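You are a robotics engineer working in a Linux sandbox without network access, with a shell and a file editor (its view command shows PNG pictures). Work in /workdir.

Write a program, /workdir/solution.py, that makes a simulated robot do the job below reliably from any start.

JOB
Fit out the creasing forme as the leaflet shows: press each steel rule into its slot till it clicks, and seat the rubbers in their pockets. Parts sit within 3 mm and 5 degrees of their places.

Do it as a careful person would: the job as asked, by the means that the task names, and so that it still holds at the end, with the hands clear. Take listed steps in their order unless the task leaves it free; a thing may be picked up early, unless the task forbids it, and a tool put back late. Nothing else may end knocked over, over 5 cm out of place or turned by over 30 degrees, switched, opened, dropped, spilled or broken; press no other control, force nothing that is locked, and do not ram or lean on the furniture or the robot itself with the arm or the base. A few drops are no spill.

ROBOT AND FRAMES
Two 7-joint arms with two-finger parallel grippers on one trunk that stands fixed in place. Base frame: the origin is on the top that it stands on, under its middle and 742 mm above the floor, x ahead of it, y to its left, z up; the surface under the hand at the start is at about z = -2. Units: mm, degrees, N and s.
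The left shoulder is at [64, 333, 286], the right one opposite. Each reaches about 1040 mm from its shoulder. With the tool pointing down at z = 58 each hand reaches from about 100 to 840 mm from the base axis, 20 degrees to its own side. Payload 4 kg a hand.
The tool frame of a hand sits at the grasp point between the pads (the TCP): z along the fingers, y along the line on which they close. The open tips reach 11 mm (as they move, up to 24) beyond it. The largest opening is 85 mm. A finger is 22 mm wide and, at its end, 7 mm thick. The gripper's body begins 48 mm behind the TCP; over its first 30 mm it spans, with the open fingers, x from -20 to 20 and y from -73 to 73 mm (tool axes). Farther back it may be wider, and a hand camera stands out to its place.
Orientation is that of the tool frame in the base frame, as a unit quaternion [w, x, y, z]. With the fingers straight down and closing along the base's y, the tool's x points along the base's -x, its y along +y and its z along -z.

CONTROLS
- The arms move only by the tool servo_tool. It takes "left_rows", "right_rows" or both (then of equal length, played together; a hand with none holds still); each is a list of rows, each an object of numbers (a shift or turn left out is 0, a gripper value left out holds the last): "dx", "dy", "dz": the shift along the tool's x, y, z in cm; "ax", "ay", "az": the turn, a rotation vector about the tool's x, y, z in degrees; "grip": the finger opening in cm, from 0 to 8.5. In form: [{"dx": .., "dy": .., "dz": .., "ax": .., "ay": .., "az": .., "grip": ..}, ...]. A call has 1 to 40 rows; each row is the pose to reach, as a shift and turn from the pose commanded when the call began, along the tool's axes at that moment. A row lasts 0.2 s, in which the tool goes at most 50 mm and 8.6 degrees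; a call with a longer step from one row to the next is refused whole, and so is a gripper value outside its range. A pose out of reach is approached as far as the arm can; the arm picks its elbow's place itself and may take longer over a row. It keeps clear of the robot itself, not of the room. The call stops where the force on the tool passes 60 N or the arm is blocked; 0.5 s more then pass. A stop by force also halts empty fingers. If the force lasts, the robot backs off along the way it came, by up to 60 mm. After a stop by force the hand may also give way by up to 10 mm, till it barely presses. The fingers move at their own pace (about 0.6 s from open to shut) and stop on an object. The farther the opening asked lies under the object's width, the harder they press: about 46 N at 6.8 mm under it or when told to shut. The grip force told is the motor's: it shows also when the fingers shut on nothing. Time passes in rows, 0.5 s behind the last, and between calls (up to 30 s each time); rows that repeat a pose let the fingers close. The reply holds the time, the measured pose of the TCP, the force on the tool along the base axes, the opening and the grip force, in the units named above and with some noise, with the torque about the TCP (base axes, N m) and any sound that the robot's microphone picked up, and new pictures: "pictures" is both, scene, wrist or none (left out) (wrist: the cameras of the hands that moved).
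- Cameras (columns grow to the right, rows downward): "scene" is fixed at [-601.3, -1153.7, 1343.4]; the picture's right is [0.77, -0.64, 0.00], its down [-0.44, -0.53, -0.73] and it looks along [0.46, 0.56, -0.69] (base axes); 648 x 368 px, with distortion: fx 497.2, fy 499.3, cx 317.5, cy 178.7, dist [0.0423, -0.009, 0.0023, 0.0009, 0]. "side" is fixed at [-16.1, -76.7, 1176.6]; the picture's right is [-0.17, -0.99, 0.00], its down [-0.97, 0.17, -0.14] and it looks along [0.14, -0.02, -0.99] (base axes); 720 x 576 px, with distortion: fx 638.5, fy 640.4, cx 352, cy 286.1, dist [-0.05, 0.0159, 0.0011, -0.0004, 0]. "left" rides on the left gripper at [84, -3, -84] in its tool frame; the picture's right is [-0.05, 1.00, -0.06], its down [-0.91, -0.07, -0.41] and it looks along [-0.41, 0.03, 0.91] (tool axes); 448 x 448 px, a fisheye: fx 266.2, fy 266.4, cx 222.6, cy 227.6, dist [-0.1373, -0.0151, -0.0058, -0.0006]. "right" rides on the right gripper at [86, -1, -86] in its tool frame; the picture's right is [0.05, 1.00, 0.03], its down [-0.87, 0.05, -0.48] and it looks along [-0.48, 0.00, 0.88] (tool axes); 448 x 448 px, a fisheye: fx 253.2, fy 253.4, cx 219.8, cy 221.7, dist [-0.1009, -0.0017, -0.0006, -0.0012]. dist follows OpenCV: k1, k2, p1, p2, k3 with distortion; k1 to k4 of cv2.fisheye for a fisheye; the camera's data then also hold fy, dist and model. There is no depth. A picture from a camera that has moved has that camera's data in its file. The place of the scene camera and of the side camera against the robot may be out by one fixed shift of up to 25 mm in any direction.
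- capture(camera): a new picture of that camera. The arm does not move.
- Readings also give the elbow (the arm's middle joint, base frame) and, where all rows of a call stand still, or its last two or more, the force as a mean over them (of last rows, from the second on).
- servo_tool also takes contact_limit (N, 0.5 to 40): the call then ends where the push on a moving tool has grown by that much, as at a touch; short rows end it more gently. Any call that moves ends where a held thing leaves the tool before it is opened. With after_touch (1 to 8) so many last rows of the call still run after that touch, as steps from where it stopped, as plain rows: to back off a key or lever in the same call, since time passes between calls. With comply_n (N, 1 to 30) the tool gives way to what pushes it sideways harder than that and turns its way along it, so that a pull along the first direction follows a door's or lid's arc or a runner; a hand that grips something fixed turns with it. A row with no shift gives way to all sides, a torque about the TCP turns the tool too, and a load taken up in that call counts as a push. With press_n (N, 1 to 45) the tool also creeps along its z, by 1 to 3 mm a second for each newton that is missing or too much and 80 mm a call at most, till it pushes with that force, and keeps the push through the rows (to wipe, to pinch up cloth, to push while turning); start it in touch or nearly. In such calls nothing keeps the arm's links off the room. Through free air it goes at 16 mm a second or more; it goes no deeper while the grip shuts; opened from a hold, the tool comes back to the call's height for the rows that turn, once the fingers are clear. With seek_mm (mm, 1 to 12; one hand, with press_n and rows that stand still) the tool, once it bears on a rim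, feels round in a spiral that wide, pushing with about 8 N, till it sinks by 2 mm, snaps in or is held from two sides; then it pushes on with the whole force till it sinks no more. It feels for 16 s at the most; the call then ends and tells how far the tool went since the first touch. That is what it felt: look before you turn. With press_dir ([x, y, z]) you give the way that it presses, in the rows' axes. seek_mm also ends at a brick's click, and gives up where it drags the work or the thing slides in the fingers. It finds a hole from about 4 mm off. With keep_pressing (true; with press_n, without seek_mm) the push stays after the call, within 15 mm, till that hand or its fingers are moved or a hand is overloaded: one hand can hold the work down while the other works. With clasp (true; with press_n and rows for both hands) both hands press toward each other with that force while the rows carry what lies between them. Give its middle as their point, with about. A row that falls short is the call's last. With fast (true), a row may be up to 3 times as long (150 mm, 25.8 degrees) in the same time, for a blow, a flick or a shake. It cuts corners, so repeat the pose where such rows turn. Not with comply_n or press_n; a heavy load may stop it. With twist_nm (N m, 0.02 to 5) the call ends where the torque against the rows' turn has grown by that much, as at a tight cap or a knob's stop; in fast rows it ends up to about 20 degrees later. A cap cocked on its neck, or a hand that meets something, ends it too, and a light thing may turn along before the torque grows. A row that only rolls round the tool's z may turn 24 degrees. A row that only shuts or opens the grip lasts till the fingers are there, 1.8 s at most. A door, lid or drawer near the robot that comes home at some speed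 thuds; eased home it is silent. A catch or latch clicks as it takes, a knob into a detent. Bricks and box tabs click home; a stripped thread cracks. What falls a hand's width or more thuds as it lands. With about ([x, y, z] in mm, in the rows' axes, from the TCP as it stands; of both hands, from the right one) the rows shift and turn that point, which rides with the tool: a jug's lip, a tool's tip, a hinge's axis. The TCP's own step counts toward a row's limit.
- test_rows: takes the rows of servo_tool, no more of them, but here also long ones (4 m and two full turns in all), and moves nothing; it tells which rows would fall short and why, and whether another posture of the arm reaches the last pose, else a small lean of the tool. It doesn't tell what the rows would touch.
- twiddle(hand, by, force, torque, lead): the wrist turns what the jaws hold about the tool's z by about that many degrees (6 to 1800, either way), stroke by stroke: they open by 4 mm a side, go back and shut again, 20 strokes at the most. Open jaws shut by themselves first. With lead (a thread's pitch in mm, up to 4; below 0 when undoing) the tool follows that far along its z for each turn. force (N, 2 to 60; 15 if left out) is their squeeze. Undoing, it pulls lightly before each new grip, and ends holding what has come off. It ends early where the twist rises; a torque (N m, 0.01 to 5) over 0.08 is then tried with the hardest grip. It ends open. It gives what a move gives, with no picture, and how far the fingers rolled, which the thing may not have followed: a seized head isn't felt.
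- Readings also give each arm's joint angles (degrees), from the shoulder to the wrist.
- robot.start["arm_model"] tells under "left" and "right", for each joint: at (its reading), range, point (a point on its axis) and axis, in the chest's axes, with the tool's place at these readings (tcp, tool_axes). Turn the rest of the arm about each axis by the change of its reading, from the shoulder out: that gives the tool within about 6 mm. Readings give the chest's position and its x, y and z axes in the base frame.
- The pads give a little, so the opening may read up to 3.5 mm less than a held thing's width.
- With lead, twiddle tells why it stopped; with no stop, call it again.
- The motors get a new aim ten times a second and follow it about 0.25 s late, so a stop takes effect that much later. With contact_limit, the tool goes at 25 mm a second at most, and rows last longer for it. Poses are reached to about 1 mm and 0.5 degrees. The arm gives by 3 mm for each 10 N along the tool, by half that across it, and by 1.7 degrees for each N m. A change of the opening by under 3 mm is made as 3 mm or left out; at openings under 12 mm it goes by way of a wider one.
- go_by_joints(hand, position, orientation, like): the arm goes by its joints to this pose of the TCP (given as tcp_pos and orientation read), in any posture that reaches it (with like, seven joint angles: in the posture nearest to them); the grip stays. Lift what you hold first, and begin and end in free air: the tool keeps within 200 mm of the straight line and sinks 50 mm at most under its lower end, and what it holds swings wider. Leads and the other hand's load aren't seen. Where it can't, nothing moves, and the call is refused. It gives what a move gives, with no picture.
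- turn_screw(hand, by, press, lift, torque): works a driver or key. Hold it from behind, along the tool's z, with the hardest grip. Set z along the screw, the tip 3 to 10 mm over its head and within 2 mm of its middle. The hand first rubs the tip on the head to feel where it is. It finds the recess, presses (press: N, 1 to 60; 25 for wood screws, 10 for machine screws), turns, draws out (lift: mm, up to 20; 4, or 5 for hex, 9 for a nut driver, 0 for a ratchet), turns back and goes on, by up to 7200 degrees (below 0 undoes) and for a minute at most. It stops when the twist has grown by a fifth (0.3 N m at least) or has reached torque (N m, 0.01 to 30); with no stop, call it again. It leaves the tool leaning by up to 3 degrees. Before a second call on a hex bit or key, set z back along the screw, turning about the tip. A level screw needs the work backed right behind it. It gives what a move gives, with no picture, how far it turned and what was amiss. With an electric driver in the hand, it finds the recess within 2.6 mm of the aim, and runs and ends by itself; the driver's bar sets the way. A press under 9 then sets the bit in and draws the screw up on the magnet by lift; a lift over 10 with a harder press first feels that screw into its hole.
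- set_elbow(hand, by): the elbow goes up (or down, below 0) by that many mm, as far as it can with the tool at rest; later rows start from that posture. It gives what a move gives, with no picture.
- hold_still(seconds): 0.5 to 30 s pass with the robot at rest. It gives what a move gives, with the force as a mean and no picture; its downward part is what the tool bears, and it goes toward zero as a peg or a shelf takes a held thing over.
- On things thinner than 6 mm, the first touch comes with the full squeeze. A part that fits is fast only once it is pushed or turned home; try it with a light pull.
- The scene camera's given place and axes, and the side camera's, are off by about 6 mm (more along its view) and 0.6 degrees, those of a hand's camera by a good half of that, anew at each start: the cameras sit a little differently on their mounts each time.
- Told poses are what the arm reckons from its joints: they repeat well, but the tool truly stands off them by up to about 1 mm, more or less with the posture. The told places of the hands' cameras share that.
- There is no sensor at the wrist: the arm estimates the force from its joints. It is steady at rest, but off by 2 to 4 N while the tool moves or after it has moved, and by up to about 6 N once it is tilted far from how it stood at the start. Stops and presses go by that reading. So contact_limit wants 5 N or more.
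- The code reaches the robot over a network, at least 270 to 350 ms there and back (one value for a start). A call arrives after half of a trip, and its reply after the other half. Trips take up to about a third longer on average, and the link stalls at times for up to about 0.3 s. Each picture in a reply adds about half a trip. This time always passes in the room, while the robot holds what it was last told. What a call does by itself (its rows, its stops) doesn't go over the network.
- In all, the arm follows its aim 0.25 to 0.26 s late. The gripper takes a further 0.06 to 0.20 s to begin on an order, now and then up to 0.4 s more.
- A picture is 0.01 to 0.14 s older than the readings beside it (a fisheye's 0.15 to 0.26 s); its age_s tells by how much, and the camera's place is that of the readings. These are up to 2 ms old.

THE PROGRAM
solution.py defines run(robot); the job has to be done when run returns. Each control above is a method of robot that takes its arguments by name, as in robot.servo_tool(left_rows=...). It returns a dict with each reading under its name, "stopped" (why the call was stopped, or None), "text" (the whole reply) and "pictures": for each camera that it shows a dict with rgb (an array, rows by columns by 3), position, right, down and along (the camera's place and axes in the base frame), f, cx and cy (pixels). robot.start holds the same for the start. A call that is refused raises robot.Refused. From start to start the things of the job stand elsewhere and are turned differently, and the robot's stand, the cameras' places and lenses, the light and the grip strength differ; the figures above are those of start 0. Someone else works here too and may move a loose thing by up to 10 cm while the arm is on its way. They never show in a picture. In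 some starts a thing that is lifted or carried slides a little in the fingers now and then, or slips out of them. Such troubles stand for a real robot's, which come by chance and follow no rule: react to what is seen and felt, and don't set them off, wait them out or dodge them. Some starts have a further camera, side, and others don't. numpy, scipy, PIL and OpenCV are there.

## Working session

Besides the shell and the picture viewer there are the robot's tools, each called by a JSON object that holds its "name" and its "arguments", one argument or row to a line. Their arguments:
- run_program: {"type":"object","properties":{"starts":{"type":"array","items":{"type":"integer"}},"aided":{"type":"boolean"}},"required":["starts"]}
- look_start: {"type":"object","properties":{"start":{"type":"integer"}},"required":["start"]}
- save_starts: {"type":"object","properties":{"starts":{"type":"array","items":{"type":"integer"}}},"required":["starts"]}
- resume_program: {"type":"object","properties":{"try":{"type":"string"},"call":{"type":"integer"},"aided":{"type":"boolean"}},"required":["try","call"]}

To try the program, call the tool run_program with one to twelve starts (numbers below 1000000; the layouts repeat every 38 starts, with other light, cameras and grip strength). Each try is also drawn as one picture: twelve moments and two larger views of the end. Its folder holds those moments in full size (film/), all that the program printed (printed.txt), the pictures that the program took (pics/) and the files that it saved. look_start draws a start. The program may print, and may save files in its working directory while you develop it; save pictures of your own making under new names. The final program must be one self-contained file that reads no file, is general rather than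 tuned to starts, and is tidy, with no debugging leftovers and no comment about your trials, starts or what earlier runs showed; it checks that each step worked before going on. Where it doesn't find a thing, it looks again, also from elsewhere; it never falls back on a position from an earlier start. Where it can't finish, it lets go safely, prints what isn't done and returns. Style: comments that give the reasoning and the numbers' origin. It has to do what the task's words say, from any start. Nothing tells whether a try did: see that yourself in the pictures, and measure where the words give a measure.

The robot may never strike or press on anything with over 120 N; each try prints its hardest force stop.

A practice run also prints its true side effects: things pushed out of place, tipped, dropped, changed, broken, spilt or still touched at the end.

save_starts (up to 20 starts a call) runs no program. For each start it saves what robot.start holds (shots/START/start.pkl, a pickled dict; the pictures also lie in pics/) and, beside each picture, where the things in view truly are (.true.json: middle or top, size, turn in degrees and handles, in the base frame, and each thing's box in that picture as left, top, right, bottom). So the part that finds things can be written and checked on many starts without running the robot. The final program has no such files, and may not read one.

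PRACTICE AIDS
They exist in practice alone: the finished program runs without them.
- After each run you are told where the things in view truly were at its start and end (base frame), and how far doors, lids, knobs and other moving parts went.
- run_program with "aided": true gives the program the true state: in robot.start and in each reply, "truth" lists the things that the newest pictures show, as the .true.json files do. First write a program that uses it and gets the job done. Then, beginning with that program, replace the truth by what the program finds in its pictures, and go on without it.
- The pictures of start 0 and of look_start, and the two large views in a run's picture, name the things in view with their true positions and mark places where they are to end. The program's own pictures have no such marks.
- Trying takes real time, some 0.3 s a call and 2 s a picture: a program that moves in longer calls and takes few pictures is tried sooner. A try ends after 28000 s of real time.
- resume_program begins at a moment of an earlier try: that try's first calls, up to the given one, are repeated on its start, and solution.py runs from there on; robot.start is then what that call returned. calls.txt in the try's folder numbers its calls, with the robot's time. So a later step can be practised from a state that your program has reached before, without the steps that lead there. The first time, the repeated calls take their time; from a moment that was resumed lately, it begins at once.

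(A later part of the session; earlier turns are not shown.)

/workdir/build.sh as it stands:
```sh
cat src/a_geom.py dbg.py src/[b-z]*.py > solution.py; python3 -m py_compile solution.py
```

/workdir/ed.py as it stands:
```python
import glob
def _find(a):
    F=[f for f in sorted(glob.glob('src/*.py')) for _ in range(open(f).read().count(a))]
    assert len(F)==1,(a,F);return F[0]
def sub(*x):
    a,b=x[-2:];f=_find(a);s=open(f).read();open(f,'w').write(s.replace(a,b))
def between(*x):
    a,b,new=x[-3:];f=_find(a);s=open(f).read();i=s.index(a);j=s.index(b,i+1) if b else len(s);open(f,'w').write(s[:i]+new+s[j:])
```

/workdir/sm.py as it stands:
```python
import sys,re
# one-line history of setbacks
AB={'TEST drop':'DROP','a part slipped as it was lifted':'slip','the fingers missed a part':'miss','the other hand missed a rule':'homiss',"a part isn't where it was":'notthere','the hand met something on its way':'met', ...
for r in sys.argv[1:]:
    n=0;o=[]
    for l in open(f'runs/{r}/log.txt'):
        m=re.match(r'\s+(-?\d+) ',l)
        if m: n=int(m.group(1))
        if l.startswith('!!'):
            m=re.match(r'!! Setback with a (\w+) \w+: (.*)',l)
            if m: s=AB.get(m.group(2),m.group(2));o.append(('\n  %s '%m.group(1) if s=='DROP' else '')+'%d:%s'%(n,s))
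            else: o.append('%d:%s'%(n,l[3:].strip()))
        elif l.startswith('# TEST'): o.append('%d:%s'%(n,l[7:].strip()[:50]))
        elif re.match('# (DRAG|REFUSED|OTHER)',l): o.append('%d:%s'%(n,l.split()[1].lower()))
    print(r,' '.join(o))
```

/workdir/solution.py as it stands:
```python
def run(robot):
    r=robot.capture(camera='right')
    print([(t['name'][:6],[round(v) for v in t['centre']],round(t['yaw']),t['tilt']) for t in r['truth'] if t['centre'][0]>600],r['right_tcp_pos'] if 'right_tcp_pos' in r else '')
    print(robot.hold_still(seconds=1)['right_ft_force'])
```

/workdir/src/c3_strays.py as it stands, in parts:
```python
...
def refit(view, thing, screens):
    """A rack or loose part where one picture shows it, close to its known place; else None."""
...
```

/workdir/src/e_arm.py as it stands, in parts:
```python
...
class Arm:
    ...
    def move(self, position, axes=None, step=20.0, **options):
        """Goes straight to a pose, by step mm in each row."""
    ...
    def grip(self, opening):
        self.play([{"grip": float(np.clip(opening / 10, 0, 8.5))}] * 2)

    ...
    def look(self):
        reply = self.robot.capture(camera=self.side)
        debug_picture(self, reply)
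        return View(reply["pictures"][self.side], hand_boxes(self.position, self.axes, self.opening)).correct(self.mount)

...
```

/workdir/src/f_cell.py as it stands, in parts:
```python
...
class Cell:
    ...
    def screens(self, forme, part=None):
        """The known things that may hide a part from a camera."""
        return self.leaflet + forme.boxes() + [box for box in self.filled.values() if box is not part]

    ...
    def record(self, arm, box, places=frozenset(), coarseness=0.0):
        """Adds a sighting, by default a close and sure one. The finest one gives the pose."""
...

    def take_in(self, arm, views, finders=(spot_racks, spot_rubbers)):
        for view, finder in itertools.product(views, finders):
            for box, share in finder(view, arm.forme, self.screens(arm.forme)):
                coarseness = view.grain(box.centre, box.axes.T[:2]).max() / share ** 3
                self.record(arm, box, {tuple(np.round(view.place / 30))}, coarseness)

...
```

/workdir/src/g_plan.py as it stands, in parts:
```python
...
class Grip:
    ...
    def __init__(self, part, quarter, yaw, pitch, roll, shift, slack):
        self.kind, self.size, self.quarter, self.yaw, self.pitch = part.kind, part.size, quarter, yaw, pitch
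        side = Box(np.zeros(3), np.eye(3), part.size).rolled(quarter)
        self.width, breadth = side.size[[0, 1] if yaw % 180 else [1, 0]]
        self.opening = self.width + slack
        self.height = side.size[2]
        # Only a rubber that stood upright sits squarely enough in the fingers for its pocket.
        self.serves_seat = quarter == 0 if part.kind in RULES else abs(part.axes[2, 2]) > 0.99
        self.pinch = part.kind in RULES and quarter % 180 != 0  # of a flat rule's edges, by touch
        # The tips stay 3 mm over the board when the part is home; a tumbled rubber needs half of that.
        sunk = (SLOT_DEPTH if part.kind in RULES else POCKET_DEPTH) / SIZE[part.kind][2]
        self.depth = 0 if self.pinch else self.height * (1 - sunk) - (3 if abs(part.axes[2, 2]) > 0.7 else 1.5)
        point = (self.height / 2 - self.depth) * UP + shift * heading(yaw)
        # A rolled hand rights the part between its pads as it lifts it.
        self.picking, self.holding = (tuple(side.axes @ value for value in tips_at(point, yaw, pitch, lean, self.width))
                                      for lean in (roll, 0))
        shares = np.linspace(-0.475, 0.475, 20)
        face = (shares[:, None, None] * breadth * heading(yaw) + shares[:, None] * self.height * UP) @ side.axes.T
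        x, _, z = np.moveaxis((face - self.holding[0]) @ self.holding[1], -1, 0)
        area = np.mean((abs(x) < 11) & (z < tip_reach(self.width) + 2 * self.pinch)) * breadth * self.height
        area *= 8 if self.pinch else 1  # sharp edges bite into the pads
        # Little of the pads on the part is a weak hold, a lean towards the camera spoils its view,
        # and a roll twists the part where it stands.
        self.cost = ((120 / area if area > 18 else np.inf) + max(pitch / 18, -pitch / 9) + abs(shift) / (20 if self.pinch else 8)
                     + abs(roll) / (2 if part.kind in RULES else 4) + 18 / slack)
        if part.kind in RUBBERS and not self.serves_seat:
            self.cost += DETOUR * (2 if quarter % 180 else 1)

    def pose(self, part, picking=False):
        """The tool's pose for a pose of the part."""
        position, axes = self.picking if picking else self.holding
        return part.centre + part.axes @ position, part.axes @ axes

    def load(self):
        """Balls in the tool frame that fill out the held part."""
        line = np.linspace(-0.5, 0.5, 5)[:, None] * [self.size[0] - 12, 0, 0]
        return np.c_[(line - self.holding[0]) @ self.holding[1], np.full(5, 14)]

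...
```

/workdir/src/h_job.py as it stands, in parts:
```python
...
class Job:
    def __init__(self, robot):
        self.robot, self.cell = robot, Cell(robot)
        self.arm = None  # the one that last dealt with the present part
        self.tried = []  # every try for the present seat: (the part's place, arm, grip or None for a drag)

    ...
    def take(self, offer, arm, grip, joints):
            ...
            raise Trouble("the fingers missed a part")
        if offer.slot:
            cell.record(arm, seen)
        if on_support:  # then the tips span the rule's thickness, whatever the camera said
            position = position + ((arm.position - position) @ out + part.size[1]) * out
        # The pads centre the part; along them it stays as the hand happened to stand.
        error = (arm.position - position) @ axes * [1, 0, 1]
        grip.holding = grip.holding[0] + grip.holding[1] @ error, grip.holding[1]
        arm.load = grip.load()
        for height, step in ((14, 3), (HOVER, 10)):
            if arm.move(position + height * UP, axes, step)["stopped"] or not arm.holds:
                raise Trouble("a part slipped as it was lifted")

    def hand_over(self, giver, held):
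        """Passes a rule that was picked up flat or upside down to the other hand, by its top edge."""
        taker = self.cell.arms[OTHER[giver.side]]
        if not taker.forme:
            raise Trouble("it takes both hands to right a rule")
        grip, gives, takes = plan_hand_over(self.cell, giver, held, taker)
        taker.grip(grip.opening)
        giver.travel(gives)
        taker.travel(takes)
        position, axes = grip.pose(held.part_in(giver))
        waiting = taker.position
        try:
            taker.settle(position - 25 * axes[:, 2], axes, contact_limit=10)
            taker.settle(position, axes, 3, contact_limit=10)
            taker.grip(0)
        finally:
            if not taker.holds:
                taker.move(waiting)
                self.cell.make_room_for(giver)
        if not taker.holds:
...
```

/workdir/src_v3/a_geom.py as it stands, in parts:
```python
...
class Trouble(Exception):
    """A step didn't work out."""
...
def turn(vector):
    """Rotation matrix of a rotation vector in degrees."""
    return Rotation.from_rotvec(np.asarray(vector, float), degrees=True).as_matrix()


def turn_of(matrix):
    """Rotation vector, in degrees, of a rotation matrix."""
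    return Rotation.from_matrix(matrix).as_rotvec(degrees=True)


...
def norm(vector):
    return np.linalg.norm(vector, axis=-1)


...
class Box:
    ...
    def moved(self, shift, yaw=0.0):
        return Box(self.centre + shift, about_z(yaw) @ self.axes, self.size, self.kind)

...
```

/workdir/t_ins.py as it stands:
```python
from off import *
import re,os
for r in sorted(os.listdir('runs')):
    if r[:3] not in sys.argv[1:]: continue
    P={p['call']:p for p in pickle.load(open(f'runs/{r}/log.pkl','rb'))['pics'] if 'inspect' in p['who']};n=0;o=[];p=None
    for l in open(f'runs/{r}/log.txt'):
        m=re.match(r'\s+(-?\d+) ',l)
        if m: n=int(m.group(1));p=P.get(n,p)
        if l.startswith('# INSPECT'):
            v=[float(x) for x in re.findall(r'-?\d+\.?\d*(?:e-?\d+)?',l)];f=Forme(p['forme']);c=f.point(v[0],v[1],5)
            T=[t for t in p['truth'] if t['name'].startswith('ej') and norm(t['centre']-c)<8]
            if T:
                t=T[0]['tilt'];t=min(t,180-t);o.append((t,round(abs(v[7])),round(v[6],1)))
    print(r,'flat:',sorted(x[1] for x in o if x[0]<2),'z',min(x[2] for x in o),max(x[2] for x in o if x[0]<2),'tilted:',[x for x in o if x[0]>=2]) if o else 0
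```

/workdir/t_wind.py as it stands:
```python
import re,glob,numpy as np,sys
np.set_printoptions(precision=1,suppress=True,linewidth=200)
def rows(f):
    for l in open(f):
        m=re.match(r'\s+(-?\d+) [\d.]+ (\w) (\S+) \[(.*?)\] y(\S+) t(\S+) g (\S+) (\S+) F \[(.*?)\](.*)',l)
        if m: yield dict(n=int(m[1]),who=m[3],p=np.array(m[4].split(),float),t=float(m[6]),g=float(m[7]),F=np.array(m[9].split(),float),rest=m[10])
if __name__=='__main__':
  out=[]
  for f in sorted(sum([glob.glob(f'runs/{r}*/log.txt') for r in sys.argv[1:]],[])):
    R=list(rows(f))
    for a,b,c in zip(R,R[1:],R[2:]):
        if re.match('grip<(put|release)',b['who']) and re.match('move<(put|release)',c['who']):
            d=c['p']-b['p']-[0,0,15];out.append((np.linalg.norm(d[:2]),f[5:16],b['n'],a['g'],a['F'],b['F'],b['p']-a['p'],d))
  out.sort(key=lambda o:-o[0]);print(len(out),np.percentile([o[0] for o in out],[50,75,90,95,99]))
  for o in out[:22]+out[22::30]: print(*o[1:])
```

```bash
cd /workdir && cat > p4.py <<'E'
from ed import *
sub('self.kind, self.size, self.quarter, self.yaw, self.pitch = part.kind, part.size, quarter, yaw, pitch',
    '''self.kind, self.size = part.kind, part.size
        self.quarter, self.yaw, self.pitch, self.roll = quarter, yaw, pitch, roll''')
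sub('''        self.tried = []  #''','''        self.leeway = dict.fromkeys(RACK_SIZE, 42.0)  # of the 50 mm that a rack may end out of place
        self.tried = []  #''')
sub('''        arm.load = grip.load()
''','''        arm.load = grip.load()
        twisted = offer.slot and abs(grip.roll) > 3
        if twisted:
            seen, position, axes = self.untwist(arm, grip, part, seen)
''')
sub('''                raise Trouble("a part slipped as it was lifted")
''','''                raise Trouble("a part slipped as it was lifted")
        if twisted and not refit(arm.look(), seen, cell.screens(arm.forme)):
            raise Trouble("a rack came up with its rule")

    def untwist(self, arm, grip, rule, rack):
        """A rule that is twisted in its slot jams and lifts the rack; a slot leaves it about 4 degrees.

        So the fingers first swing in under the wrist, and the rack slides along with them.
        Gives the rack and the tool's pose after that.
        """
        (start, start_axes), (end, end_axes) = grip.pose(rule, True), grip.pose(rule)
        shift = WRIST_TO_TCP * (end_axes - start_axes)[:, 2] * [1, 1, 0]
        share = min(1.0, self.leeway[rack.kind] / norm(shift))
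        self.leeway[rack.kind] -= share * norm(shift)
        position = start + share * (end + shift - start)
        axes = start_axes @ turn(share * turn_of(start_axes.T @ end_axes))
        arm.move(position, axes, 3, contact_limit=10)
        self.cell.forget(rack.kind)
        self.cell.record(arm, rack.moved(share * shift))
        return rack.moved(share * shift), position, axes
''')
sub('''    def take_in(self, arm''','''    def forget(self, kind):
        self.sighted = {box: votes for box, votes in self.sighted.items() if box.kind != kind}

    def take_in(self, arm''')
E
python3 p4.py && sh build.sh; grep -h FELT runs/029*/log.txt | awk '{printf "%.1f ",$NF}'; echo; python3 t_wind.py 029 | head -3; python3 t_ins.py 029; python3 sm.py 029_start{4,5,10}; grep -h "SEEN" runs/029*/log.txt | awk '{if ($(NF-1)<0.75) printf "%.2f ",$(NF-1)}'
```

```text
0.1 -0.2 0.0 0.0 0.2 -0.1 0.2 -0.0 0.2 0.2 -0.1 0.0 -0.2 0.2 -0.1 -0.2 -0.3 -0.3 -0.4 -0.2 0.1 -0.1 -0.2 0.1 -0.0 -0.2 -0.2 -0.1 -0.1 -0.1 -0.1 0.1 -0.0 0.2 -0.1 0.1 0.1 0.1 0.3 0.1 -0.2 -0.4 -0.3 0.0 -0.3 -0.2 -0.1 -0.2 -0.1 -0.2 0.1 -0.0 0.2 -0.1 -0.4 -0.1 -0.2 -0.1 -0.1 -0.0 -0.2 -0.2 -0.0 -0.2 -0.0 -0.0 0.1 -0.1 -0.0 -0.3 
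129 [0.5 0.8 1.1 1.5 2.1]
029_start7/ 286 49.6 [ 3. -2.  3.] [-1.  0. -1.] [ 0.   0.  -0.1] [-1.4  2.1 42.6]
029_start7/ 348 49.6 [2. 2. 5.] [3. 1. 0.] [ 0.   0.  -0.1] [ 0.7 -2.1 43.9]
029_start1 flat: [0, 1, 2, 2, 3, 3, 3, 4, 5, 7] z -0.3 1.3 tilted: []
029_start10 flat: [0, 1, 1, 2, 2, 4, 5, 6, 9, 10] z -2.1 0.0 tilted: []
029_start15 flat: [0, 2, 2, 2, 2, 3, 3, 5, 5, 12] z -1.3 1.0 tilted: []
029_start17 flat: [0, 1, 1, 1, 2, 3, 4, 4, 8, 8] z -0.9 0.4 tilted: []
029_start4 flat: [0, 0, 0, 0, 1, 2, 4, 5, 5, 12] z -1.4 0.6 tilted: []
029_start5 flat: [0, 1, 1, 2, 2, 3, 3, 4, 5, 7] z -1.1 0.1 tilted: []
029_start7 flat: [0, 1, 1, 2, 2, 4, 4, 4, 8] z -1.0 1.5 tilted: [(2, 5, 0.7)]
029_start4 113:stopped 135:refused 222:slip 461:miss 541:All rules are clicked in and all rubbers seated.
029_start5 74:stopped 94:refused 95:refused 96:stopped 324:slip 340:slip 519:slip 623:All rules are clicked in and all rubbers seated.
029_start10 120:notthere 475:All rules are clicked in and all rubbers seated.
0.49 0.48 0.74 0.74 0.75 0.62 0.75 0.72 0.00 0.58 0.72 0.68 0.68 0.67 
```

{"name": "run_program", "arguments": {
  "starts": [2,40,18,19,20,21],
  "aided": true
}}

```text
start 2: the program ran to its end; ended at 1113 s after 460 calls; force stops 0; side effects: none; picture: runs/031_start2/film.png
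truly, at the start (base frame, mm): ejection rubber middle [42.0, -183.0, 7.0], turned -18.0 degrees; ejection rubber middle [169.0, -57.0, 7.0], turned 84.0 degrees; ejection rubber middle [338.0, 207.0, 7.0], turned 103.0 degrees; ejection rubber middle [940.0, -147.0, 7.0], turned -20.0 degrees; ejection rubber middle [347.0, 61.0, 7.0], turned 65.0 degrees; ejection rubber middle [696.0, -120.0, 7.0], turned -80.0 degrees; long creasing rule middle [751.0, -224.0, 17.0], turned -160.0 degrees; long creasing rule middle [781.0, -213.0, 17.0], turned -160.0 degrees; long creasing rule middle [812.0, -202.0, 17.0], turned -160.0 degrees; long creasing rule middle [842.0, -191.0, 17.0], turned -160.0 degrees; medium creasing rule middle [160.0, -201.0, 17.0], turned 128.0 degrees; medium creasing rule middle [187.0, -180.0, 17.0], turned 128.0 degrees; medium creasing rule middle [214.0, -158.0, 17.0], turned 128.0 degrees; medium creasing rule middle [241.0, -137.0, 17.0], turned 128.0 degrees; short creasing rule middle [211.0, -265.0, 17.0], turned 128.0 degrees; short creasing rule middle [238.0, -244.0, 17.0], turned 128.0 degrees
truly, at the end (base frame, mm): ejection rubber middle [489.0, -52.0, 21.0], turned -6.0 degrees; ejection rubber middle [432.0, -45.0, 21.0], turned -6.0 degrees; ejection rubber middle [546.0, -57.0, 21.0], turned -6.0 degrees; ejection rubber middle [604.0, -63.0, 21.0], turned -6.0 degrees; ejection rubber middle [440.0, 24.0, 21.0], turned -6.0 degrees; ejection rubber middle [539.0, -128.0, 21.0], turned -6.0 degrees; long creasing rule middle [398.0, -42.0, 17.0], turned 174.0 degrees; long creasing rule middle [466.0, -49.0, 17.0], turned -6.0 degrees; long creasing rule middle [512.0, -54.0, 17.0], turned 174.0 degrees; long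 creasing rule middle [580.0, -61.0, 17.0], turned 174.0 degrees; medium creasing rule middle [536.0, -151.0, 17.0], turned 174.0 degrees; medium creasing rule middle [541.0, -105.0, 17.0], turned 174.0 degrees; medium creasing rule middle [442.0, 47.0, 17.0], turned 174.0 degrees; medium creasing rule middle [437.0, 2.0, 17.0], turned 174.0 degrees; short creasing rule middle [608.0, -16.0, 17.0], turned 174.0 degrees; short creasing rule middle [598.0, -111.0, 17.0], turned 174.0 degrees
All rules are clicked in and all rubbers seated.

start 40: the program ran to its end; ended at 1257 s after 518 calls; force stops 0; side effects: none; picture: runs/031_start40/film.png
truly, at the start (base frame, mm): ejection rubber middle [42.0, -183.0, 7.0], turned -18.0 degrees; ejection rubber middle [169.0, -57.0, 7.0], turned 84.0 degrees; ejection rubber middle [338.0, 207.0, 7.0], turned 103.0 degrees; ejection rubber middle [940.0, -147.0, 7.0], turned -20.0 degrees; ejection rubber middle [347.0, 61.0, 7.0], turned 65.0 degrees; ejection rubber middle [696.0, -120.0, 7.0], turned -80.0 degrees; long creasing rule middle [751.0, -224.0, 17.0], turned -160.0 degrees; long creasing rule middle [781.0, -213.0, 17.0], turned -160.0 degrees; long creasing rule middle [812.0, -202.0, 17.0], turned -160.0 degrees; long creasing rule middle [842.0, -191.0, 17.0], turned -160.0 degrees; medium creasing rule middle [160.0, -201.0, 17.0], turned 128.0 degrees; medium creasing rule middle [187.0, -180.0, 17.0], turned 128.0 degrees; medium creasing rule middle [214.0, -158.0, 17.0], turned 128.0 degrees; medium creasing rule middle [241.0, -137.0, 17.0], turned 128.0 degrees; short creasing rule middle [211.0, -265.0, 17.0], turned 128.0 degrees; short creasing rule middle [238.0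, -244.0, 17.0], turned 128.0 degrees
truly, at the end (base frame, mm): ejection rubber middle [489.0, -52.0, 21.0], turned -6.0 degrees; ejection rubber middle [433.0, -46.0, 21.0], turned -6.0 degrees; ejection rubber middle [604.0, -63.0, 21.0], turned -6.0 degrees; ejection rubber middle [547.0, -58.0, 21.0], turned -6.0 degrees; ejection rubber middle [439.0, 25.0, 21.0], turned 174.0 degrees; ejection rubber middle [539.0, -128.0, 21.0], turned -7.0 degrees; long creasing rule middle [398.0, -42.0, 17.0], turned 174.0 degrees; long creasing rule middle [466.0, -49.0, 17.0], turned -6.0 degrees; long creasing rule middle [512.0, -54.0, 17.0], turned 174.0 degrees; long creasing rule middle [580.0, -61.0, 17.0], turned 174.0 degrees; medium creasing rule middle [536.0, -151.0, 17.0], turned 174.0 degrees; medium creasing rule middle [437.0, 2.0, 17.0], turned 174.0 degrees; medium creasing rule middle [442.0, 47.0, 17.0], turned 174.0 degrees; medium creasing rule middle [541.0, -105.0, 17.0], turned 174.0 degrees; short creasing rule middle [598.0, -111.0, 17.0], turned 174.0 degrees; short creasing rule middle [484.0, -99.0, 17.0], turned 174.0 degrees
Setback with a red rubber: the fingers missed a part
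All rules are clicked in and all rubbers seated.

start 18: the program ran to its end; ended at 1075 s after 451 calls; force stops 0; side effects: none; picture: runs/031_start18/film.png
truly, at the start (base frame, mm): ejection rubber middle [359.0, 370.0, 2.0], turned 176.0 degrees; ejection rubber middle [409.0, 205.0, 2.0], turned -137.0 degrees; ejection rubber middle [402.0, 437.0, 2.0], turned 67.0 degrees; ejection rubber middle [509.0, 448.0, 2.0], turned 148.0 degrees; ejection rubber middle [94.0, -111.0, 2.0], turned -93.0 degrees; ejection rubber middle [205.0, -195.0, 2.0], turned -156.0 degrees; long creasing rule middle [273.0, 324.0, 13.0], turned 100.0 degrees; long creasing rule middle [279.0, 289.0, 13.0], turned 100.0 degrees; long creasing rule middle [286.0, 254.0, 13.0], turned 100.0 degrees; long creasing rule middle [292.0, 219.0, 13.0], turned 100.0 degrees; medium creasing rule middle [316.0, -253.0, 13.0], turned 78.0 degrees; medium creasing rule middle [352.0, -260.0, 13.0], turned 78.0 degrees; medium creasing rule middle [389.0, -268.0, 13.0], turned 78.0 degrees; medium creasing rule middle [425.0, -276.0, 13.0], turned 78.0 degrees; short creasing rule middle [297.0, -340.0, 13.0], turned 78.0 degrees; short creasing rule middle [334.0, -348.0, 13.0], turned 78.0 degrees
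truly, at the end (base frame, mm): ejection rubber middle [354.0, -44.0, 18.0], turned 90.0 degrees; ejection rubber middle [353.0, -106.0, 18.0], turned 91.0 degrees; ejection rubber middle [353.0, 80.0, 18.0], turned 89.0 degrees; ejection rubber middle [354.0, 18.0, 18.0], turned 90.0 degrees; ejection rubber middle [430.0, 80.0, 18.0], turned -89.0 degrees; ejection rubber middle [277.0, -44.0, 18.0], turned -90.0 degrees; long creasing rule middle [354.0, 118.0, 13.0], turned 90.0 degrees; long creasing rule middle [353.0, 43.0, 13.0], turned 90.0 degrees; long creasing rule middle [353.0, -7.0, 13.0], turned 90.0 degrees; long creasing rule middle [353.0, -81.0, 13.0], turned 90.0 degrees; medium creasing rule middle [301.0, -44.0, 13.0], turned 90.0 degrees; medium creasing rule middle [405.0, 81.0, 13.0], turned 90.0 degrees; medium creasing rule middle [251.0, -44.0, 13.0], turned 90.0 degrees; medium creasing rule middle [455.0, 80.0, 13.0], turned 90.0 degrees; short creasing rule middle [301.0, -106.0, 13.0], turned 90.0 degrees; short creasing rule middle [405.0, -106.0, 13.0], turned 90.0 degrees
Setback with a red rubber: the fingers missed a part
All rules are clicked in and all rubbers seated.

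start 19: the program ran to its end; ended at 1127 s after 472 calls; force stops 0; side effects: none; picture: runs/031_start19/film.png
truly, at the start (base frame, mm): ejection rubber middle [514.0, -220.0, 2.0], turned 58.0 degrees; ejection rubber middle [316.0, 514.0, 2.0], turned -89.0 degrees; ejection rubber middle [364.0, -358.0, 2.0], turned -5.0 degrees; ejection rubber middle [183.0, 110.0, 2.0], turned -160.0 degrees; ejection rubber middle [438.0, 378.0, 2.0], turned 5.0 degrees; ejection rubber middle [77.0, 132.0, 2.0], turned -9.0 degrees; long creasing rule middle [234.0, 424.0, 14.0], turned 82.0 degrees; long creasing rule middle [229.0, 388.0, 14.0], turned 82.0 degrees; long creasing rule middle [224.0, 352.0, 14.0], turned 82.0 degrees; long creasing rule middle [219.0, 316.0, 14.0], turned 82.0 degrees; medium creasing rule middle [259.0, -187.0, 14.0], turned 93.0 degrees; medium creasing rule middle [297.0, -185.0, 14.0], turned 93.0 degrees; medium creasing rule middle [336.0, -183.0, 14.0], turned 93.0 degrees; medium creasing rule middle [375.0, -181.0, 14.0], turned 93.0 degrees; short creasing rule middle [264.0, -279.0, 14.0], turned 93.0 degrees; short creasing rule middle [302.0, -277.0, 14.0], turned 93.0 degrees
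truly, at the end (base frame, mm): ejection rubber middle [371.0, -37.0, 18.0], turned 97.0 degrees; ejection rubber middle [349.0, 154.0, 18.0], turned 96.0 degrees; ejection rubber middle [365.0, 26.0, 18.0], turned -84.0 degrees; ejection rubber middle [357.0, 91.0, 18.0], turned 97.0 degrees; ejection rubber middle [428.0, 163.0, 18.0], turned -84.0 degrees; ejection rubber middle [285.0, 18.0, 18.0], turned -84.0 degrees; long creasing rule middle [368.0, -12.0, 13.0], turned -84.0 degrees; long creasing rule middle [360.0, 65.0, 13.0], turned 96.0 degrees; long creasing rule middle [345.0, 193.0, 13.0], turned 97.0 degrees; long creasing rule middle [354.0, 116.0, 13.0], turned 96.0 degrees; medium creasing rule middle [311.0, 20.0, 13.0], turned 96.0 degrees; medium creasing rule middle [260.0, 15.0, 13.0], turned 96.0 degrees; medium creasing rule middle [403.0, 160.0, 13.0], turned 96.0 degrees; medium creasing rule middle [454.0, 166.0, 13.0], turned 96.0 degrees; short creasing rule middle [304.0, 84.0, 13.0], turned 96.0 degrees; short creasing rule middle [410.0, 96.0, 13.0], turned 96.0 degrees
Setback with a red rubber: the fingers missed a part
All rules are clicked in and all rubbers seated.

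start 20: the program ran to its end; ended at 1221 s after 493 calls; force stops 0; side effects: none; picture: runs/031_start20/film.png
truly, at the start (base frame, mm): ejection rubber middle [124.0, 139.0, 1.0], turned -32.0 degrees; ejection rubber middle [386.0, 231.0, 1.0], turned 38.0 degrees; ejection rubber middle [484.0, -261.0, 1.0], turned -47.0 degrees; ejection rubber middle [335.0, 367.0, 1.0], turned -143.0 degrees; ejection rubber middle [601.0, -208.0, 1.0], turned 46.0 degrees; ejection rubber middle [396.0, 367.0, 1.0], turned 77.0 degrees; long creasing rule middle [254.0, -264.0, 11.0], turned 98.0 degrees; long creasing rule middle [259.0, -296.0, 11.0], turned 98.0 degrees; long creasing rule middle [264.0, -328.0, 11.0], turned 98.0 degrees; long creasing rule middle [268.0, -360.0, 11.0], turned 98.0 degrees; medium creasing rule middle [206.0, 272.0, 11.0], turned 112.0 degrees; medium creasing rule middle [237.0, 285.0, 11.0], turned 112.0 degrees; medium creasing rule middle [269.0, 298.0, 11.0], turned 112.0 degrees; medium creasing rule middle [301.0, 311.0, 11.0], turned 112.0 degrees; short creasing rule middle [237.0, 196.0, 11.0], turned 112.0 degrees; short creasing rule middle [269.0, 209.0, 11.0], turned 112.0 degrees
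truly, at the end (base frame, mm): ejection rubber middle [354.0, -60.0, 15.0], turned -84.0 degrees; ejection rubber middle [341.0, 53.0, 15.0], turned 96.0 degrees; ejection rubber middle [359.0, -117.0, 15.0], turned -84.0 degrees; ejection rubber middle [347.0, -4.0, 16.0], turned 96.0 degrees; ejection rubber middle [411.0, 61.0, 15.0], turned -84.0 degrees; ejection rubber middle [283.0, -68.0, 15.0], turned -85.0 degrees; long creasing rule middle [338.0, 88.0, 11.0], turned 96.0 degrees; long creasing rule middle [345.0, 20.0, 11.0], turned 96.0 degrees; long creasing rule middle [350.0, -26.0, 11.0], turned 96.0 degrees; long creasing rule middle [357.0, -94.0, 11.0], turned 96.0 degrees; medium creasing rule middle [389.0, 59.0, 11.0], turned 96.0 degrees; medium creasing rule middle [260.0, -70.0, 11.0], turned 96.0 degrees; medium creasing rule middle [306.0, -65.0, 11.0], turned 96.0 degrees; medium creasing rule middle [434.0, 63.0, 11.0], turned 96.0 degrees; short creasing rule middle [312.0, -122.0, 11.0], turned 96.0 degrees; short creasing rule middle [300.0, -8.0, 11.0], turned 96.0 degrees
All rules are clicked in and all rubbers seated.

start 21: the program ran to its end; ended at 1125 s after 459 calls; force stops 0; side effects: none; picture: runs/031_start21/film.png
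truly, at the start (base frame, mm): ejection rubber middle [418.0, 308.0, 3.0], turned 22.0 degrees; ejection rubber middle [112.0, 228.0, 3.0], turned -152.0 degrees; ejection rubber middle [378.0, 268.0, 3.0], turned -86.0 degrees; ejection rubber middle [430.0, -254.0, 3.0], turned -2.0 degrees; ejection rubber middle [159.0, 92.0, 3.0], turned -92.0 degrees; ejection rubber middle [364.0, -407.0, 3.0], turned -102.0 degrees; long creasing rule middle [243.0, 314.0, 14.0], turned 78.0 degrees; long creasing rule middle [235.0, 279.0, 14.0], turned 78.0 degrees; long creasing rule middle [227.0, 243.0, 14.0], turned 78.0 degrees; long creasing rule middle [220.0, 208.0, 14.0], turned 78.0 degrees; medium creasing rule middle [173.0, -315.0, 14.0], turned 98.0 degrees; medium creasing rule middle [211.0, -310.0, 14.0], turned 98.0 degrees; medium creasing rule middle [249.0, -305.0, 14.0], turned 98.0 degrees; medium creasing rule middle [287.0, -299.0, 14.0], turned 98.0 degrees; short creasing rule middle [186.0, -406.0, 14.0], turned 98.0 degrees; short creasing rule middle [224.0, -401.0, 14.0], turned 98.0 degrees
truly, at the end (base frame, mm): ejection rubber middle [319.0, -2.0, 19.0], turned -89.0 degrees; ejection rubber middle [317.0, 62.0, 19.0], turned 91.0 degrees; ejection rubber middle [321.0, -66.0, 19.0], turned -89.0 degrees; ejection rubber middle [321.0, -130.0, 19.0], turned -89.0 degrees; ejection rubber middle [395.0, 64.0, 19.0], turned -88.0 degrees; ejection rubber middle [241.0, -68.0, 19.0], turned -89.0 degrees; long creasing rule middle [316.0, 100.0, 14.0], turned 91.0 degrees; long creasing rule middle [318.0, 23.0, 14.0], turned 91.0 degrees; long creasing rule middle [319.0, -28.0, 14.0], turned 91.0 degrees; long creasing rule middle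 [321.0, -104.0, 14.0], turned 91.0 degrees; medium creasing rule middle [421.0, 64.0, 14.0], turned -89.0 degrees; medium creasing rule middle [370.0, 63.0, 14.0], turned 91.0 degrees; medium creasing rule middle [216.0, -68.0, 14.0], turned 91.0 degrees; medium creasing rule middle [267.0, -67.0, 14.0], turned 91.0 degrees; short creasing rule middle [375.0, -128.0, 14.0], turned 91.0 degrees; short creasing rule middle [265.0, -3.0, 14.0], turned -89.0 degrees
Setback with a red rubber: the fingers missed a part
All rules are clicked in and all rubbers seated.
```

```bash
cd /workdir && ls && cat build.sh && wc -l src/* solution.py && ls -d runs/* 2>/dev/null | tail -5
```

```text
__pycache__
base.py
build.sh
cases.pkl
dbg.py
e1.py
e2.py
e2lib.py
e3.py
e4.py
e5.py
ed.py
layouts.pkl
lg.py
lib.py
m1.py
m10.py
m2.py
m3.py
m4.py
m5.py
m6.py
m7.py
m8.py
m9.py
mk_layouts.py
mkcases.py
mkstate.py
o1.txt
o2.txt
off.py
old_rule.pkl
ov.py
p1.py
p2.py
p3.py
p4.py
pics
pre.py
runs
shots
sm.py
solution.py
src
src_v1
src_v2
src_v3
start0
state.py
t1.py
t_b.py
t_edge.py
t_fit.py
t_flat.py
t_gl.py
t_gl2.py
t_ho.py
t_ins.py
t_kin.py
t_leaf.py
t_leaf2.py
t_order.py
t_out.py
t_pinch.py
t_plan.py
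t_route.py
t_rule.py
t_sil.py
t_spot.py
t_things.py
t_up.py
t_wind.py
v
v1.py
v2.py
v3.py
v4.py
vc.py
vp.py
x1.py
x2.py
x3.py
x4.py
x5.py
x6.py
x7.py
x8.py
xb.sh
cat src/a_geom.py dbg.py src/[b-z]*.py > solution.py; python3 -m py_compile solution.py
   216 src/a_geom.py
   177 src/b_forme.py
    51 src/c1_leaflet.py
   138 src/c2_parts.py
   188 src/c3_strays.py
   104 src/d_kin.py
   273 src/e_arm.py
   290 src/f_cell.py
   215 src/g_plan.py
   289 src/h_job.py
  1978 solution.py
  3919 total
runs/031_start19
runs/031_start2
runs/031_start20
runs/031_start21
runs/031_start40
```

```bash
cd /workdir && cat src/h_job.py
```

```text
# ---------------------------------------------------------------- the job

TRIES = 15  # for one part; after a slip it may take several to drag it clear and right it


class Job:
    def __init__(self, robot):
        self.robot, self.cell = robot, Cell(robot)
        self.arm = None  # the one that last dealt with the present part
        self.leeway = dict.fromkeys(RACK_SIZE, 42.0)  # of the 50 mm that a rack may end out of place
        self.tried = []  # every try for the present seat: (the part's place, arm, grip or None for a drag)

    def tries_at(self, part):
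        return [(arm, grip) for place, arm, grip in self.tried if norm(place - part.centre) < 12]

    def penalty(self, part, arm, grip):
        """Steers away from what has failed with a part that is still at the same place."""
        return sum(0.5 * (old_arm is arm) + 0.7 * (old.yaw == grip.yaw) + 0.7 * (old.pitch == grip.pitch)
                   for old_arm, old in self.tries_at(part) if old)

    def take(self, offer, arm, grip, joints):
        """Looks at a part once more from right above it, grips it and lifts it."""
        cell, self.arm = self.cell, arm
        debug("PLAN", grip.kind, arm.side, offer.part.centre, offer.part.axes[2], grip.quarter, grip.yaw, grip.pitch, grip.picking[0], grip.opening)
        # The fingers may hide a part from here. That is no loss if it was only just searched out.
        searched_out = bool(self.tries_at(offer.part)) or not offer.slot and cell.sighted[offer.thing][1] == 0
        self.tried.append((offer.part.centre, arm, grip))
        cell.make_room_for(arm)
        arm.grip(grip.opening)
        arm.travel(joints)
        # Should anything go amiss from here on, the thing has to be found anew.
        del cell.sighted[offer.thing]
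        known = offer.thing.moved((arm.forme.table - cell.forme.table) * UP)
        seen = refit(arm.look(), known, cell.screens(arm.forme)) or (searched_out and known)
        if not seen:
            raise Trouble("a part isn't where it was")
        part = racked_rules(seen)[offer.slot[1]] if offer.slot else seen
        position, axes = grip.pose(part, True)
        out = UP - axes[2, 1] * axes[:, 1]  # upwards in the plane of the pads
        arm.settle(position + (grip.depth + 8) * out, axes, contact_limit=10)
        on_support = grip.pinch and arm.touch(position - 6 * out, axes)
        if not grip.pinch:
            arm.settle(position, axes, 3, contact_limit=10)
        if offer.slot:
            cell.emptied.add(offer.slot)
        arm.grip(grip.width - 4.5)  # on a rule's faces this is the hardest grip
        if not arm.holds or abs(arm.opening - grip.width) > 2.5:
            raise Trouble("the fingers missed a part")
        if offer.slot:
            cell.record(arm, seen)
        if on_support:  # then the tips span the rule's thickness, whatever the camera said
            position = position + ((arm.position - position) @ out + part.size[1]) * out
        # The pads centre the part; along them it stays as the hand happened to stand.
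        error = (arm.position - position) @ axes * [1, 0, 1]
        grip.holding = grip.holding[0] + grip.holding[1] @ error, grip.holding[1]
        arm.load = grip.load()
        twisted = offer.slot and abs(grip.roll) > 3
        if twisted:
            seen, position, axes = self.untwist(arm, grip, part, seen)
        for height, step in ((14, 3), (HOVER, 10)):
            if arm.move(position + height * UP, axes, step)["stopped"] or not arm.holds:
                raise Trouble("a part slipped as it was lifted")
        if twisted and not refit(arm.look(), seen, cell.screens(arm.forme)):
            raise Trouble("a rack came up with its rule")

    def untwist(self, arm, grip, rule, rack):
        """A rule that is twisted in its slot jams and lifts the rack; a slot leaves it about 4 degrees.

        So the fingers first swing in under the wrist, and the rack slides along with them.
        Gives the rack and the tool's pose after that.
        """
        (start, start_axes), (end, end_axes) = grip.pose(rule, True), grip.pose(rule)
        shift = WRIST_TO_TCP * (end_axes - start_axes)[:, 2] * [1, 1, 0]
        share = min(1.0, self.leeway[rack.kind] / norm(shift))
        self.leeway[rack.kind] -= share * norm(shift)
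        position = start + share * (end + shift - start)
        axes = start_axes @ turn(share * turn_of(start_axes.T @ end_axes))
        arm.move(position, axes, 3, contact_limit=10)
        self.cell.forget(rack.kind)
        self.cell.record(arm, rack.moved(share * shift))
        return rack.moved(share * shift), position, axes

    def hand_over(self, giver, held):
        """Passes a rule that was picked up flat or upside down to the other hand, by its top edge."""
        taker = self.cell.arms[OTHER[giver.side]]
        if not taker.forme:
            raise Trouble("it takes both hands to right a rule")
        grip, gives, takes = plan_hand_over(self.cell, giver, held, taker)
        taker.grip(grip.opening)
        giver.travel(gives)
        taker.travel(takes)
        position, axes = grip.pose(held.part_in(giver))
        waiting = taker.position
        try:
            taker.settle(position - 25 * axes[:, 2], axes, contact_limit=10)
            taker.settle(position, axes, 3, contact_limit=10)
            taker.grip(0)
        finally:
            if not taker.holds:
                taker.move(waiting)
                self.cell.make_room_for(giver)
        if not taker.holds:
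            raise Trouble("the other hand missed a rule")
        self.arm, taker.load = taker, grip.load()
        giver.grip(held.opening)
        giver.move(giver.position - 100 * giver.axes[:, 2], step=10)
        self.cell.make_room_for(taker)
        return taker, grip

    def press_home(self, arm, position):
        """Pushes on a rule till it clicks, or till the fingers slip on past where they should end."""
        for force in (18, 28, 36, 42, 47, 51, 54, 54):  # at 60 N the robot stops by itself
            if not arm.clicked and arm.position[2] > position[2] - 2.5:
                arm.bear(force)
        arm.ease()
        arm.bear(3)

    def put(self, arm, grip):
        """Carries a part to the easiest free seat, feels it in and presses it home."""
        cell, kind = self.cell, grip.kind
        found = arm.holds and easiest_seat(cell, arm, grip, arm.joints)
        if not found:
            raise Trouble("a part can't be brought to a seat")
        _, joints, seat, flip = found
        arm.travel(joints)
        # The arm's own error changes with its posture, so the forme is measured again from here.
        forme = arm.forme.fitted(arm.look(), [0.4, 0.4, 0.01, 0.1, 1e-4], (2, 1.5), cell.filled)
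        home = forme.seated(kind, seat)
        debug("SEAT", seat, home.centre - arm.forme.seated(kind, seat).centre)
        position, axes = grip.pose(home.moved(0, flip).rolled(grip.quarter))
        depth = forme.scale * (SLOT_DEPTH if kind in RULES else POCKET_DEPTH)
        arm.settle(position + (depth + 6) * UP, axes, contact_limit=10)
        arm.clicked = False
        arm.touch(position - 3 * UP, axes)
        # A part may have slid down in the fingers, so sinking also tells that it has gone in.
        first = proud = arm.position[2] - position[2]
        for width in (4, 8):
            if arm.holds and proud > 0.45 * depth and first - proud < 0.5 * depth:
                arm.press(12, seek_mm=width)
                proud = arm.position[2] - position[2]
        debug("SHORT", kind, first, proud, (arm.position - position) @ axes)
        entered = proud < 0.7 * depth or first - proud > 0.5 * depth
        if not arm.holds or kind in RULES and not entered:
            raise Trouble("a part didn't get into its seat")
        if kind in RULES:
            self.press_home(arm, position)
        else:
            arm.press(12)
            arm.ease()
        arm.release(grip.width + (12 if kind in RULES else 5))
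        if kind in RULES and not arm.clicked:
            self.press_on_edge(arm, home.moved(0, flip), grip)
        if kind in RULES and not arm.clicked:
            cell.record(arm, home.rolled(180))
            raise Trouble("a rule doesn't click, so it is taken to be upside down")
        if not entered:
            raise Trouble("a rubber wasn't felt to sink into its pocket")
        cell.filled[seat] = home

    def press_on_edge(self, arm, rule, grip):
        """A rule may slide up between the pads under the push; one finger's end on it can't slip."""
        arm.grip(0)
        top = np.r_[rule.centre[:2], rule.top]
        position, axes = poking(top + 2.5 * rule.axes[:, 1], rule.yaw + grip.yaw, grip.pitch)
        arm.settle(position + 12 * UP, axes, contact_limit=10)
        if arm.touch(position - 4 * UP, axes):
            self.press_home(arm, position)
        arm.move(position + HOVER * UP, axes, 10)

    def set_aside(self, arm, grip):
        """Puts a rubber down in the open, where it can be gripped afresh."""
        position, axes = arm.go_easiest(plan_setting_aside(self.cell, arm, grip), HOVER)
        debug("ASIDE", position)
        arm.settle(position + 10 * UP, axes, contact_limit=10)
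        arm.touch(position - 4 * UP, axes)
        arm.release(grip.opening)
        self.cell.search(grip.kind, grip.part_in(arm).centre)

    def drag(self, part):
        """Draws a loose part that no grip fits into the open, under the shut fingertips."""
        cell, neighbours = self.cell, self.cell.neighbours(part)
        shift = plan_drag(cell, part, sum(grip is None for _, grip in self.tries_at(part)))
        self.tried.append((part.centre, None, None))
        debug("DRAG", part.centre, part.axes[2], shift)
        top = part.centre + UP / max(abs(part.axes[2]) / part.size * 2)
        sides = np.delete(part.axes * part.size, abs(part.axes[2] / part.size).argmax(), axis=1)
        poses = [(pitch / 10 + 6 * norm(shares), poking(top + sides @ shares, part.yaw + yaw, pitch))
                 for shares in itertools.product((0.1, -0.1, 0.35, -0.35), (0, 0.2, -0.2))
                 for yaw in range(0, 360, 45) for pitch in (0, 20, 45)]
        choices = [(cost + crowding((position + UP, axes), neighbours, 0), position, axes)
                   for cost, (position, axes) in poses]
        arms = [arm for arm in cell.ready_arms(top)
                if any(np.isfinite(choice[0]) and reach_for(arm, choice[1:], 0) for choice in choices)]
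        del cell.sighted[part]
        if not arms:
            raise Trouble("a part is out of reach")
        arm = self.arm = arms[0]
        cell.make_room_for(arm)
        arm.grip(0)
        position, axes = arm.go_easiest(choices, HOVER)
        arm.settle(position + 12 * UP, axes, contact_limit=10)
        if arm.touch(position - 10 * UP, axes):
            arm.bear(6)
            arm.move(arm.aim[0] + 1.15 * shift, step=3, contact_limit=15)  # the part lags a little
        arm.back_off()
        cell.search(part.kind, arm.position)

    def fit_one(self, kind):
        cell = self.cell
        debug_state(cell)
        offers = cell.offers(kind)
        # What has fallen goes first, as it may cover a seat or be in the way at a rack.
        offers = [offer for offer in offers if kind in RULES and not offer.slot
                  or cell.forme.boxes()[0].is_under(offer.part.centre)] or offers
        # A loose part that has got away three times at one place is better tried at another.
        plans = [(plan_pick(cell, offer.part, self.penalty), offer) for offer in offers
                 if offer.slot or len(self.tries_at(offer.part)) % 4 < 3]
        plans = [(plan, offer) for plan, offer in plans if plan]
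        if not plans:
            if offers[0].slot:
                raise Trouble("no hand can take a rule from its rack")
            return self.drag(offers[0].part)
        # The most awkward part goes while it has the most seats to choose from.
        (_, arm, grip, joints), offer = max(plans, key=lambda choice: choice[0][0] - 3 * choice[0][1].parked)
        self.take(offer, arm, grip, joints)
        if kind in RUBBERS and not (grip.serves_seat and easiest_seat(cell, arm, grip)):
            return self.set_aside(arm, grip)
        if not grip.serves_seat:
            arm, grip = self.hand_over(arm, grip)
        self.put(arm, grip)

    def let_go(self):
        """Sets down whatever a hand still holds, and takes the hands clear of the work."""
        for arm in self.cell.arms.values():
            if arm.parked:
                continue
            if arm.holds:
                arm.move(np.r_[arm.position[:2], self.cell.forme.table], step=3, contact_limit=6)
                arm.grip(arm.opening + 8)
            arm.back_off()

    def fill_a_seat(self, kind):
        """Fits one part of a kind. After a setback, the part is looked for and tried again."""
        cell, done, self.tried = self.cell, len(self.cell.filled), []
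        for _ in range(TRIES):
            if not cell.offers(kind):
                cell.search(kind)
            if not cell.offers(kind):
                raise Trouble(f"a {NAME[kind]} can't be found")
            self.arm = None
            try:
                self.fit_one(kind)
            except (Trouble, self.robot.Refused) as trouble:
                print(f"Setback with a {NAME[kind]}: {trouble}")
                near = self.arm and self.arm.position + 25 * self.arm.axes[:, 2]
                self.let_go()
                cell.search(kind, near)
            if len(cell.filled) > done:
                return
        raise Trouble(f"too many setbacks with a {NAME[kind]}")

    def fit_all(self):
        """The leaflet's steps in their order; rubbers aren't clicked in, so they are measured."""
        cell = self.cell
        cell.survey()
        for _ in range(len(SEATS) + 4):
            kinds = [kind for kind in RULES + RUBBERS if cell.free_seats(kind)]
            if not kinds:
                return
            cell.search(kinds[0])
            while cell.free_seats(kinds[0]):
                self.fill_a_seat(kinds[0])
            if kinds[0] in RUBBERS:
                cell.inspect_rubbers()


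def run(robot):
  try:  # debug
    job = Job(robot)
    try:
        job.fit_all()
    except (Trouble, robot.Refused) as trouble:
        print(f"Stopped: {trouble}.")
        job.let_go()
    left = [f"{len(job.cell.free_seats(kind))} x {NAME[kind]}" for kind in SEATS if job.cell.free_seats(kind)]
    print("Not done: " + ", ".join(left) if left else "All rules are clicked in and all rubbers seated.")
  finally: debug_dump(robot)  # debug
```

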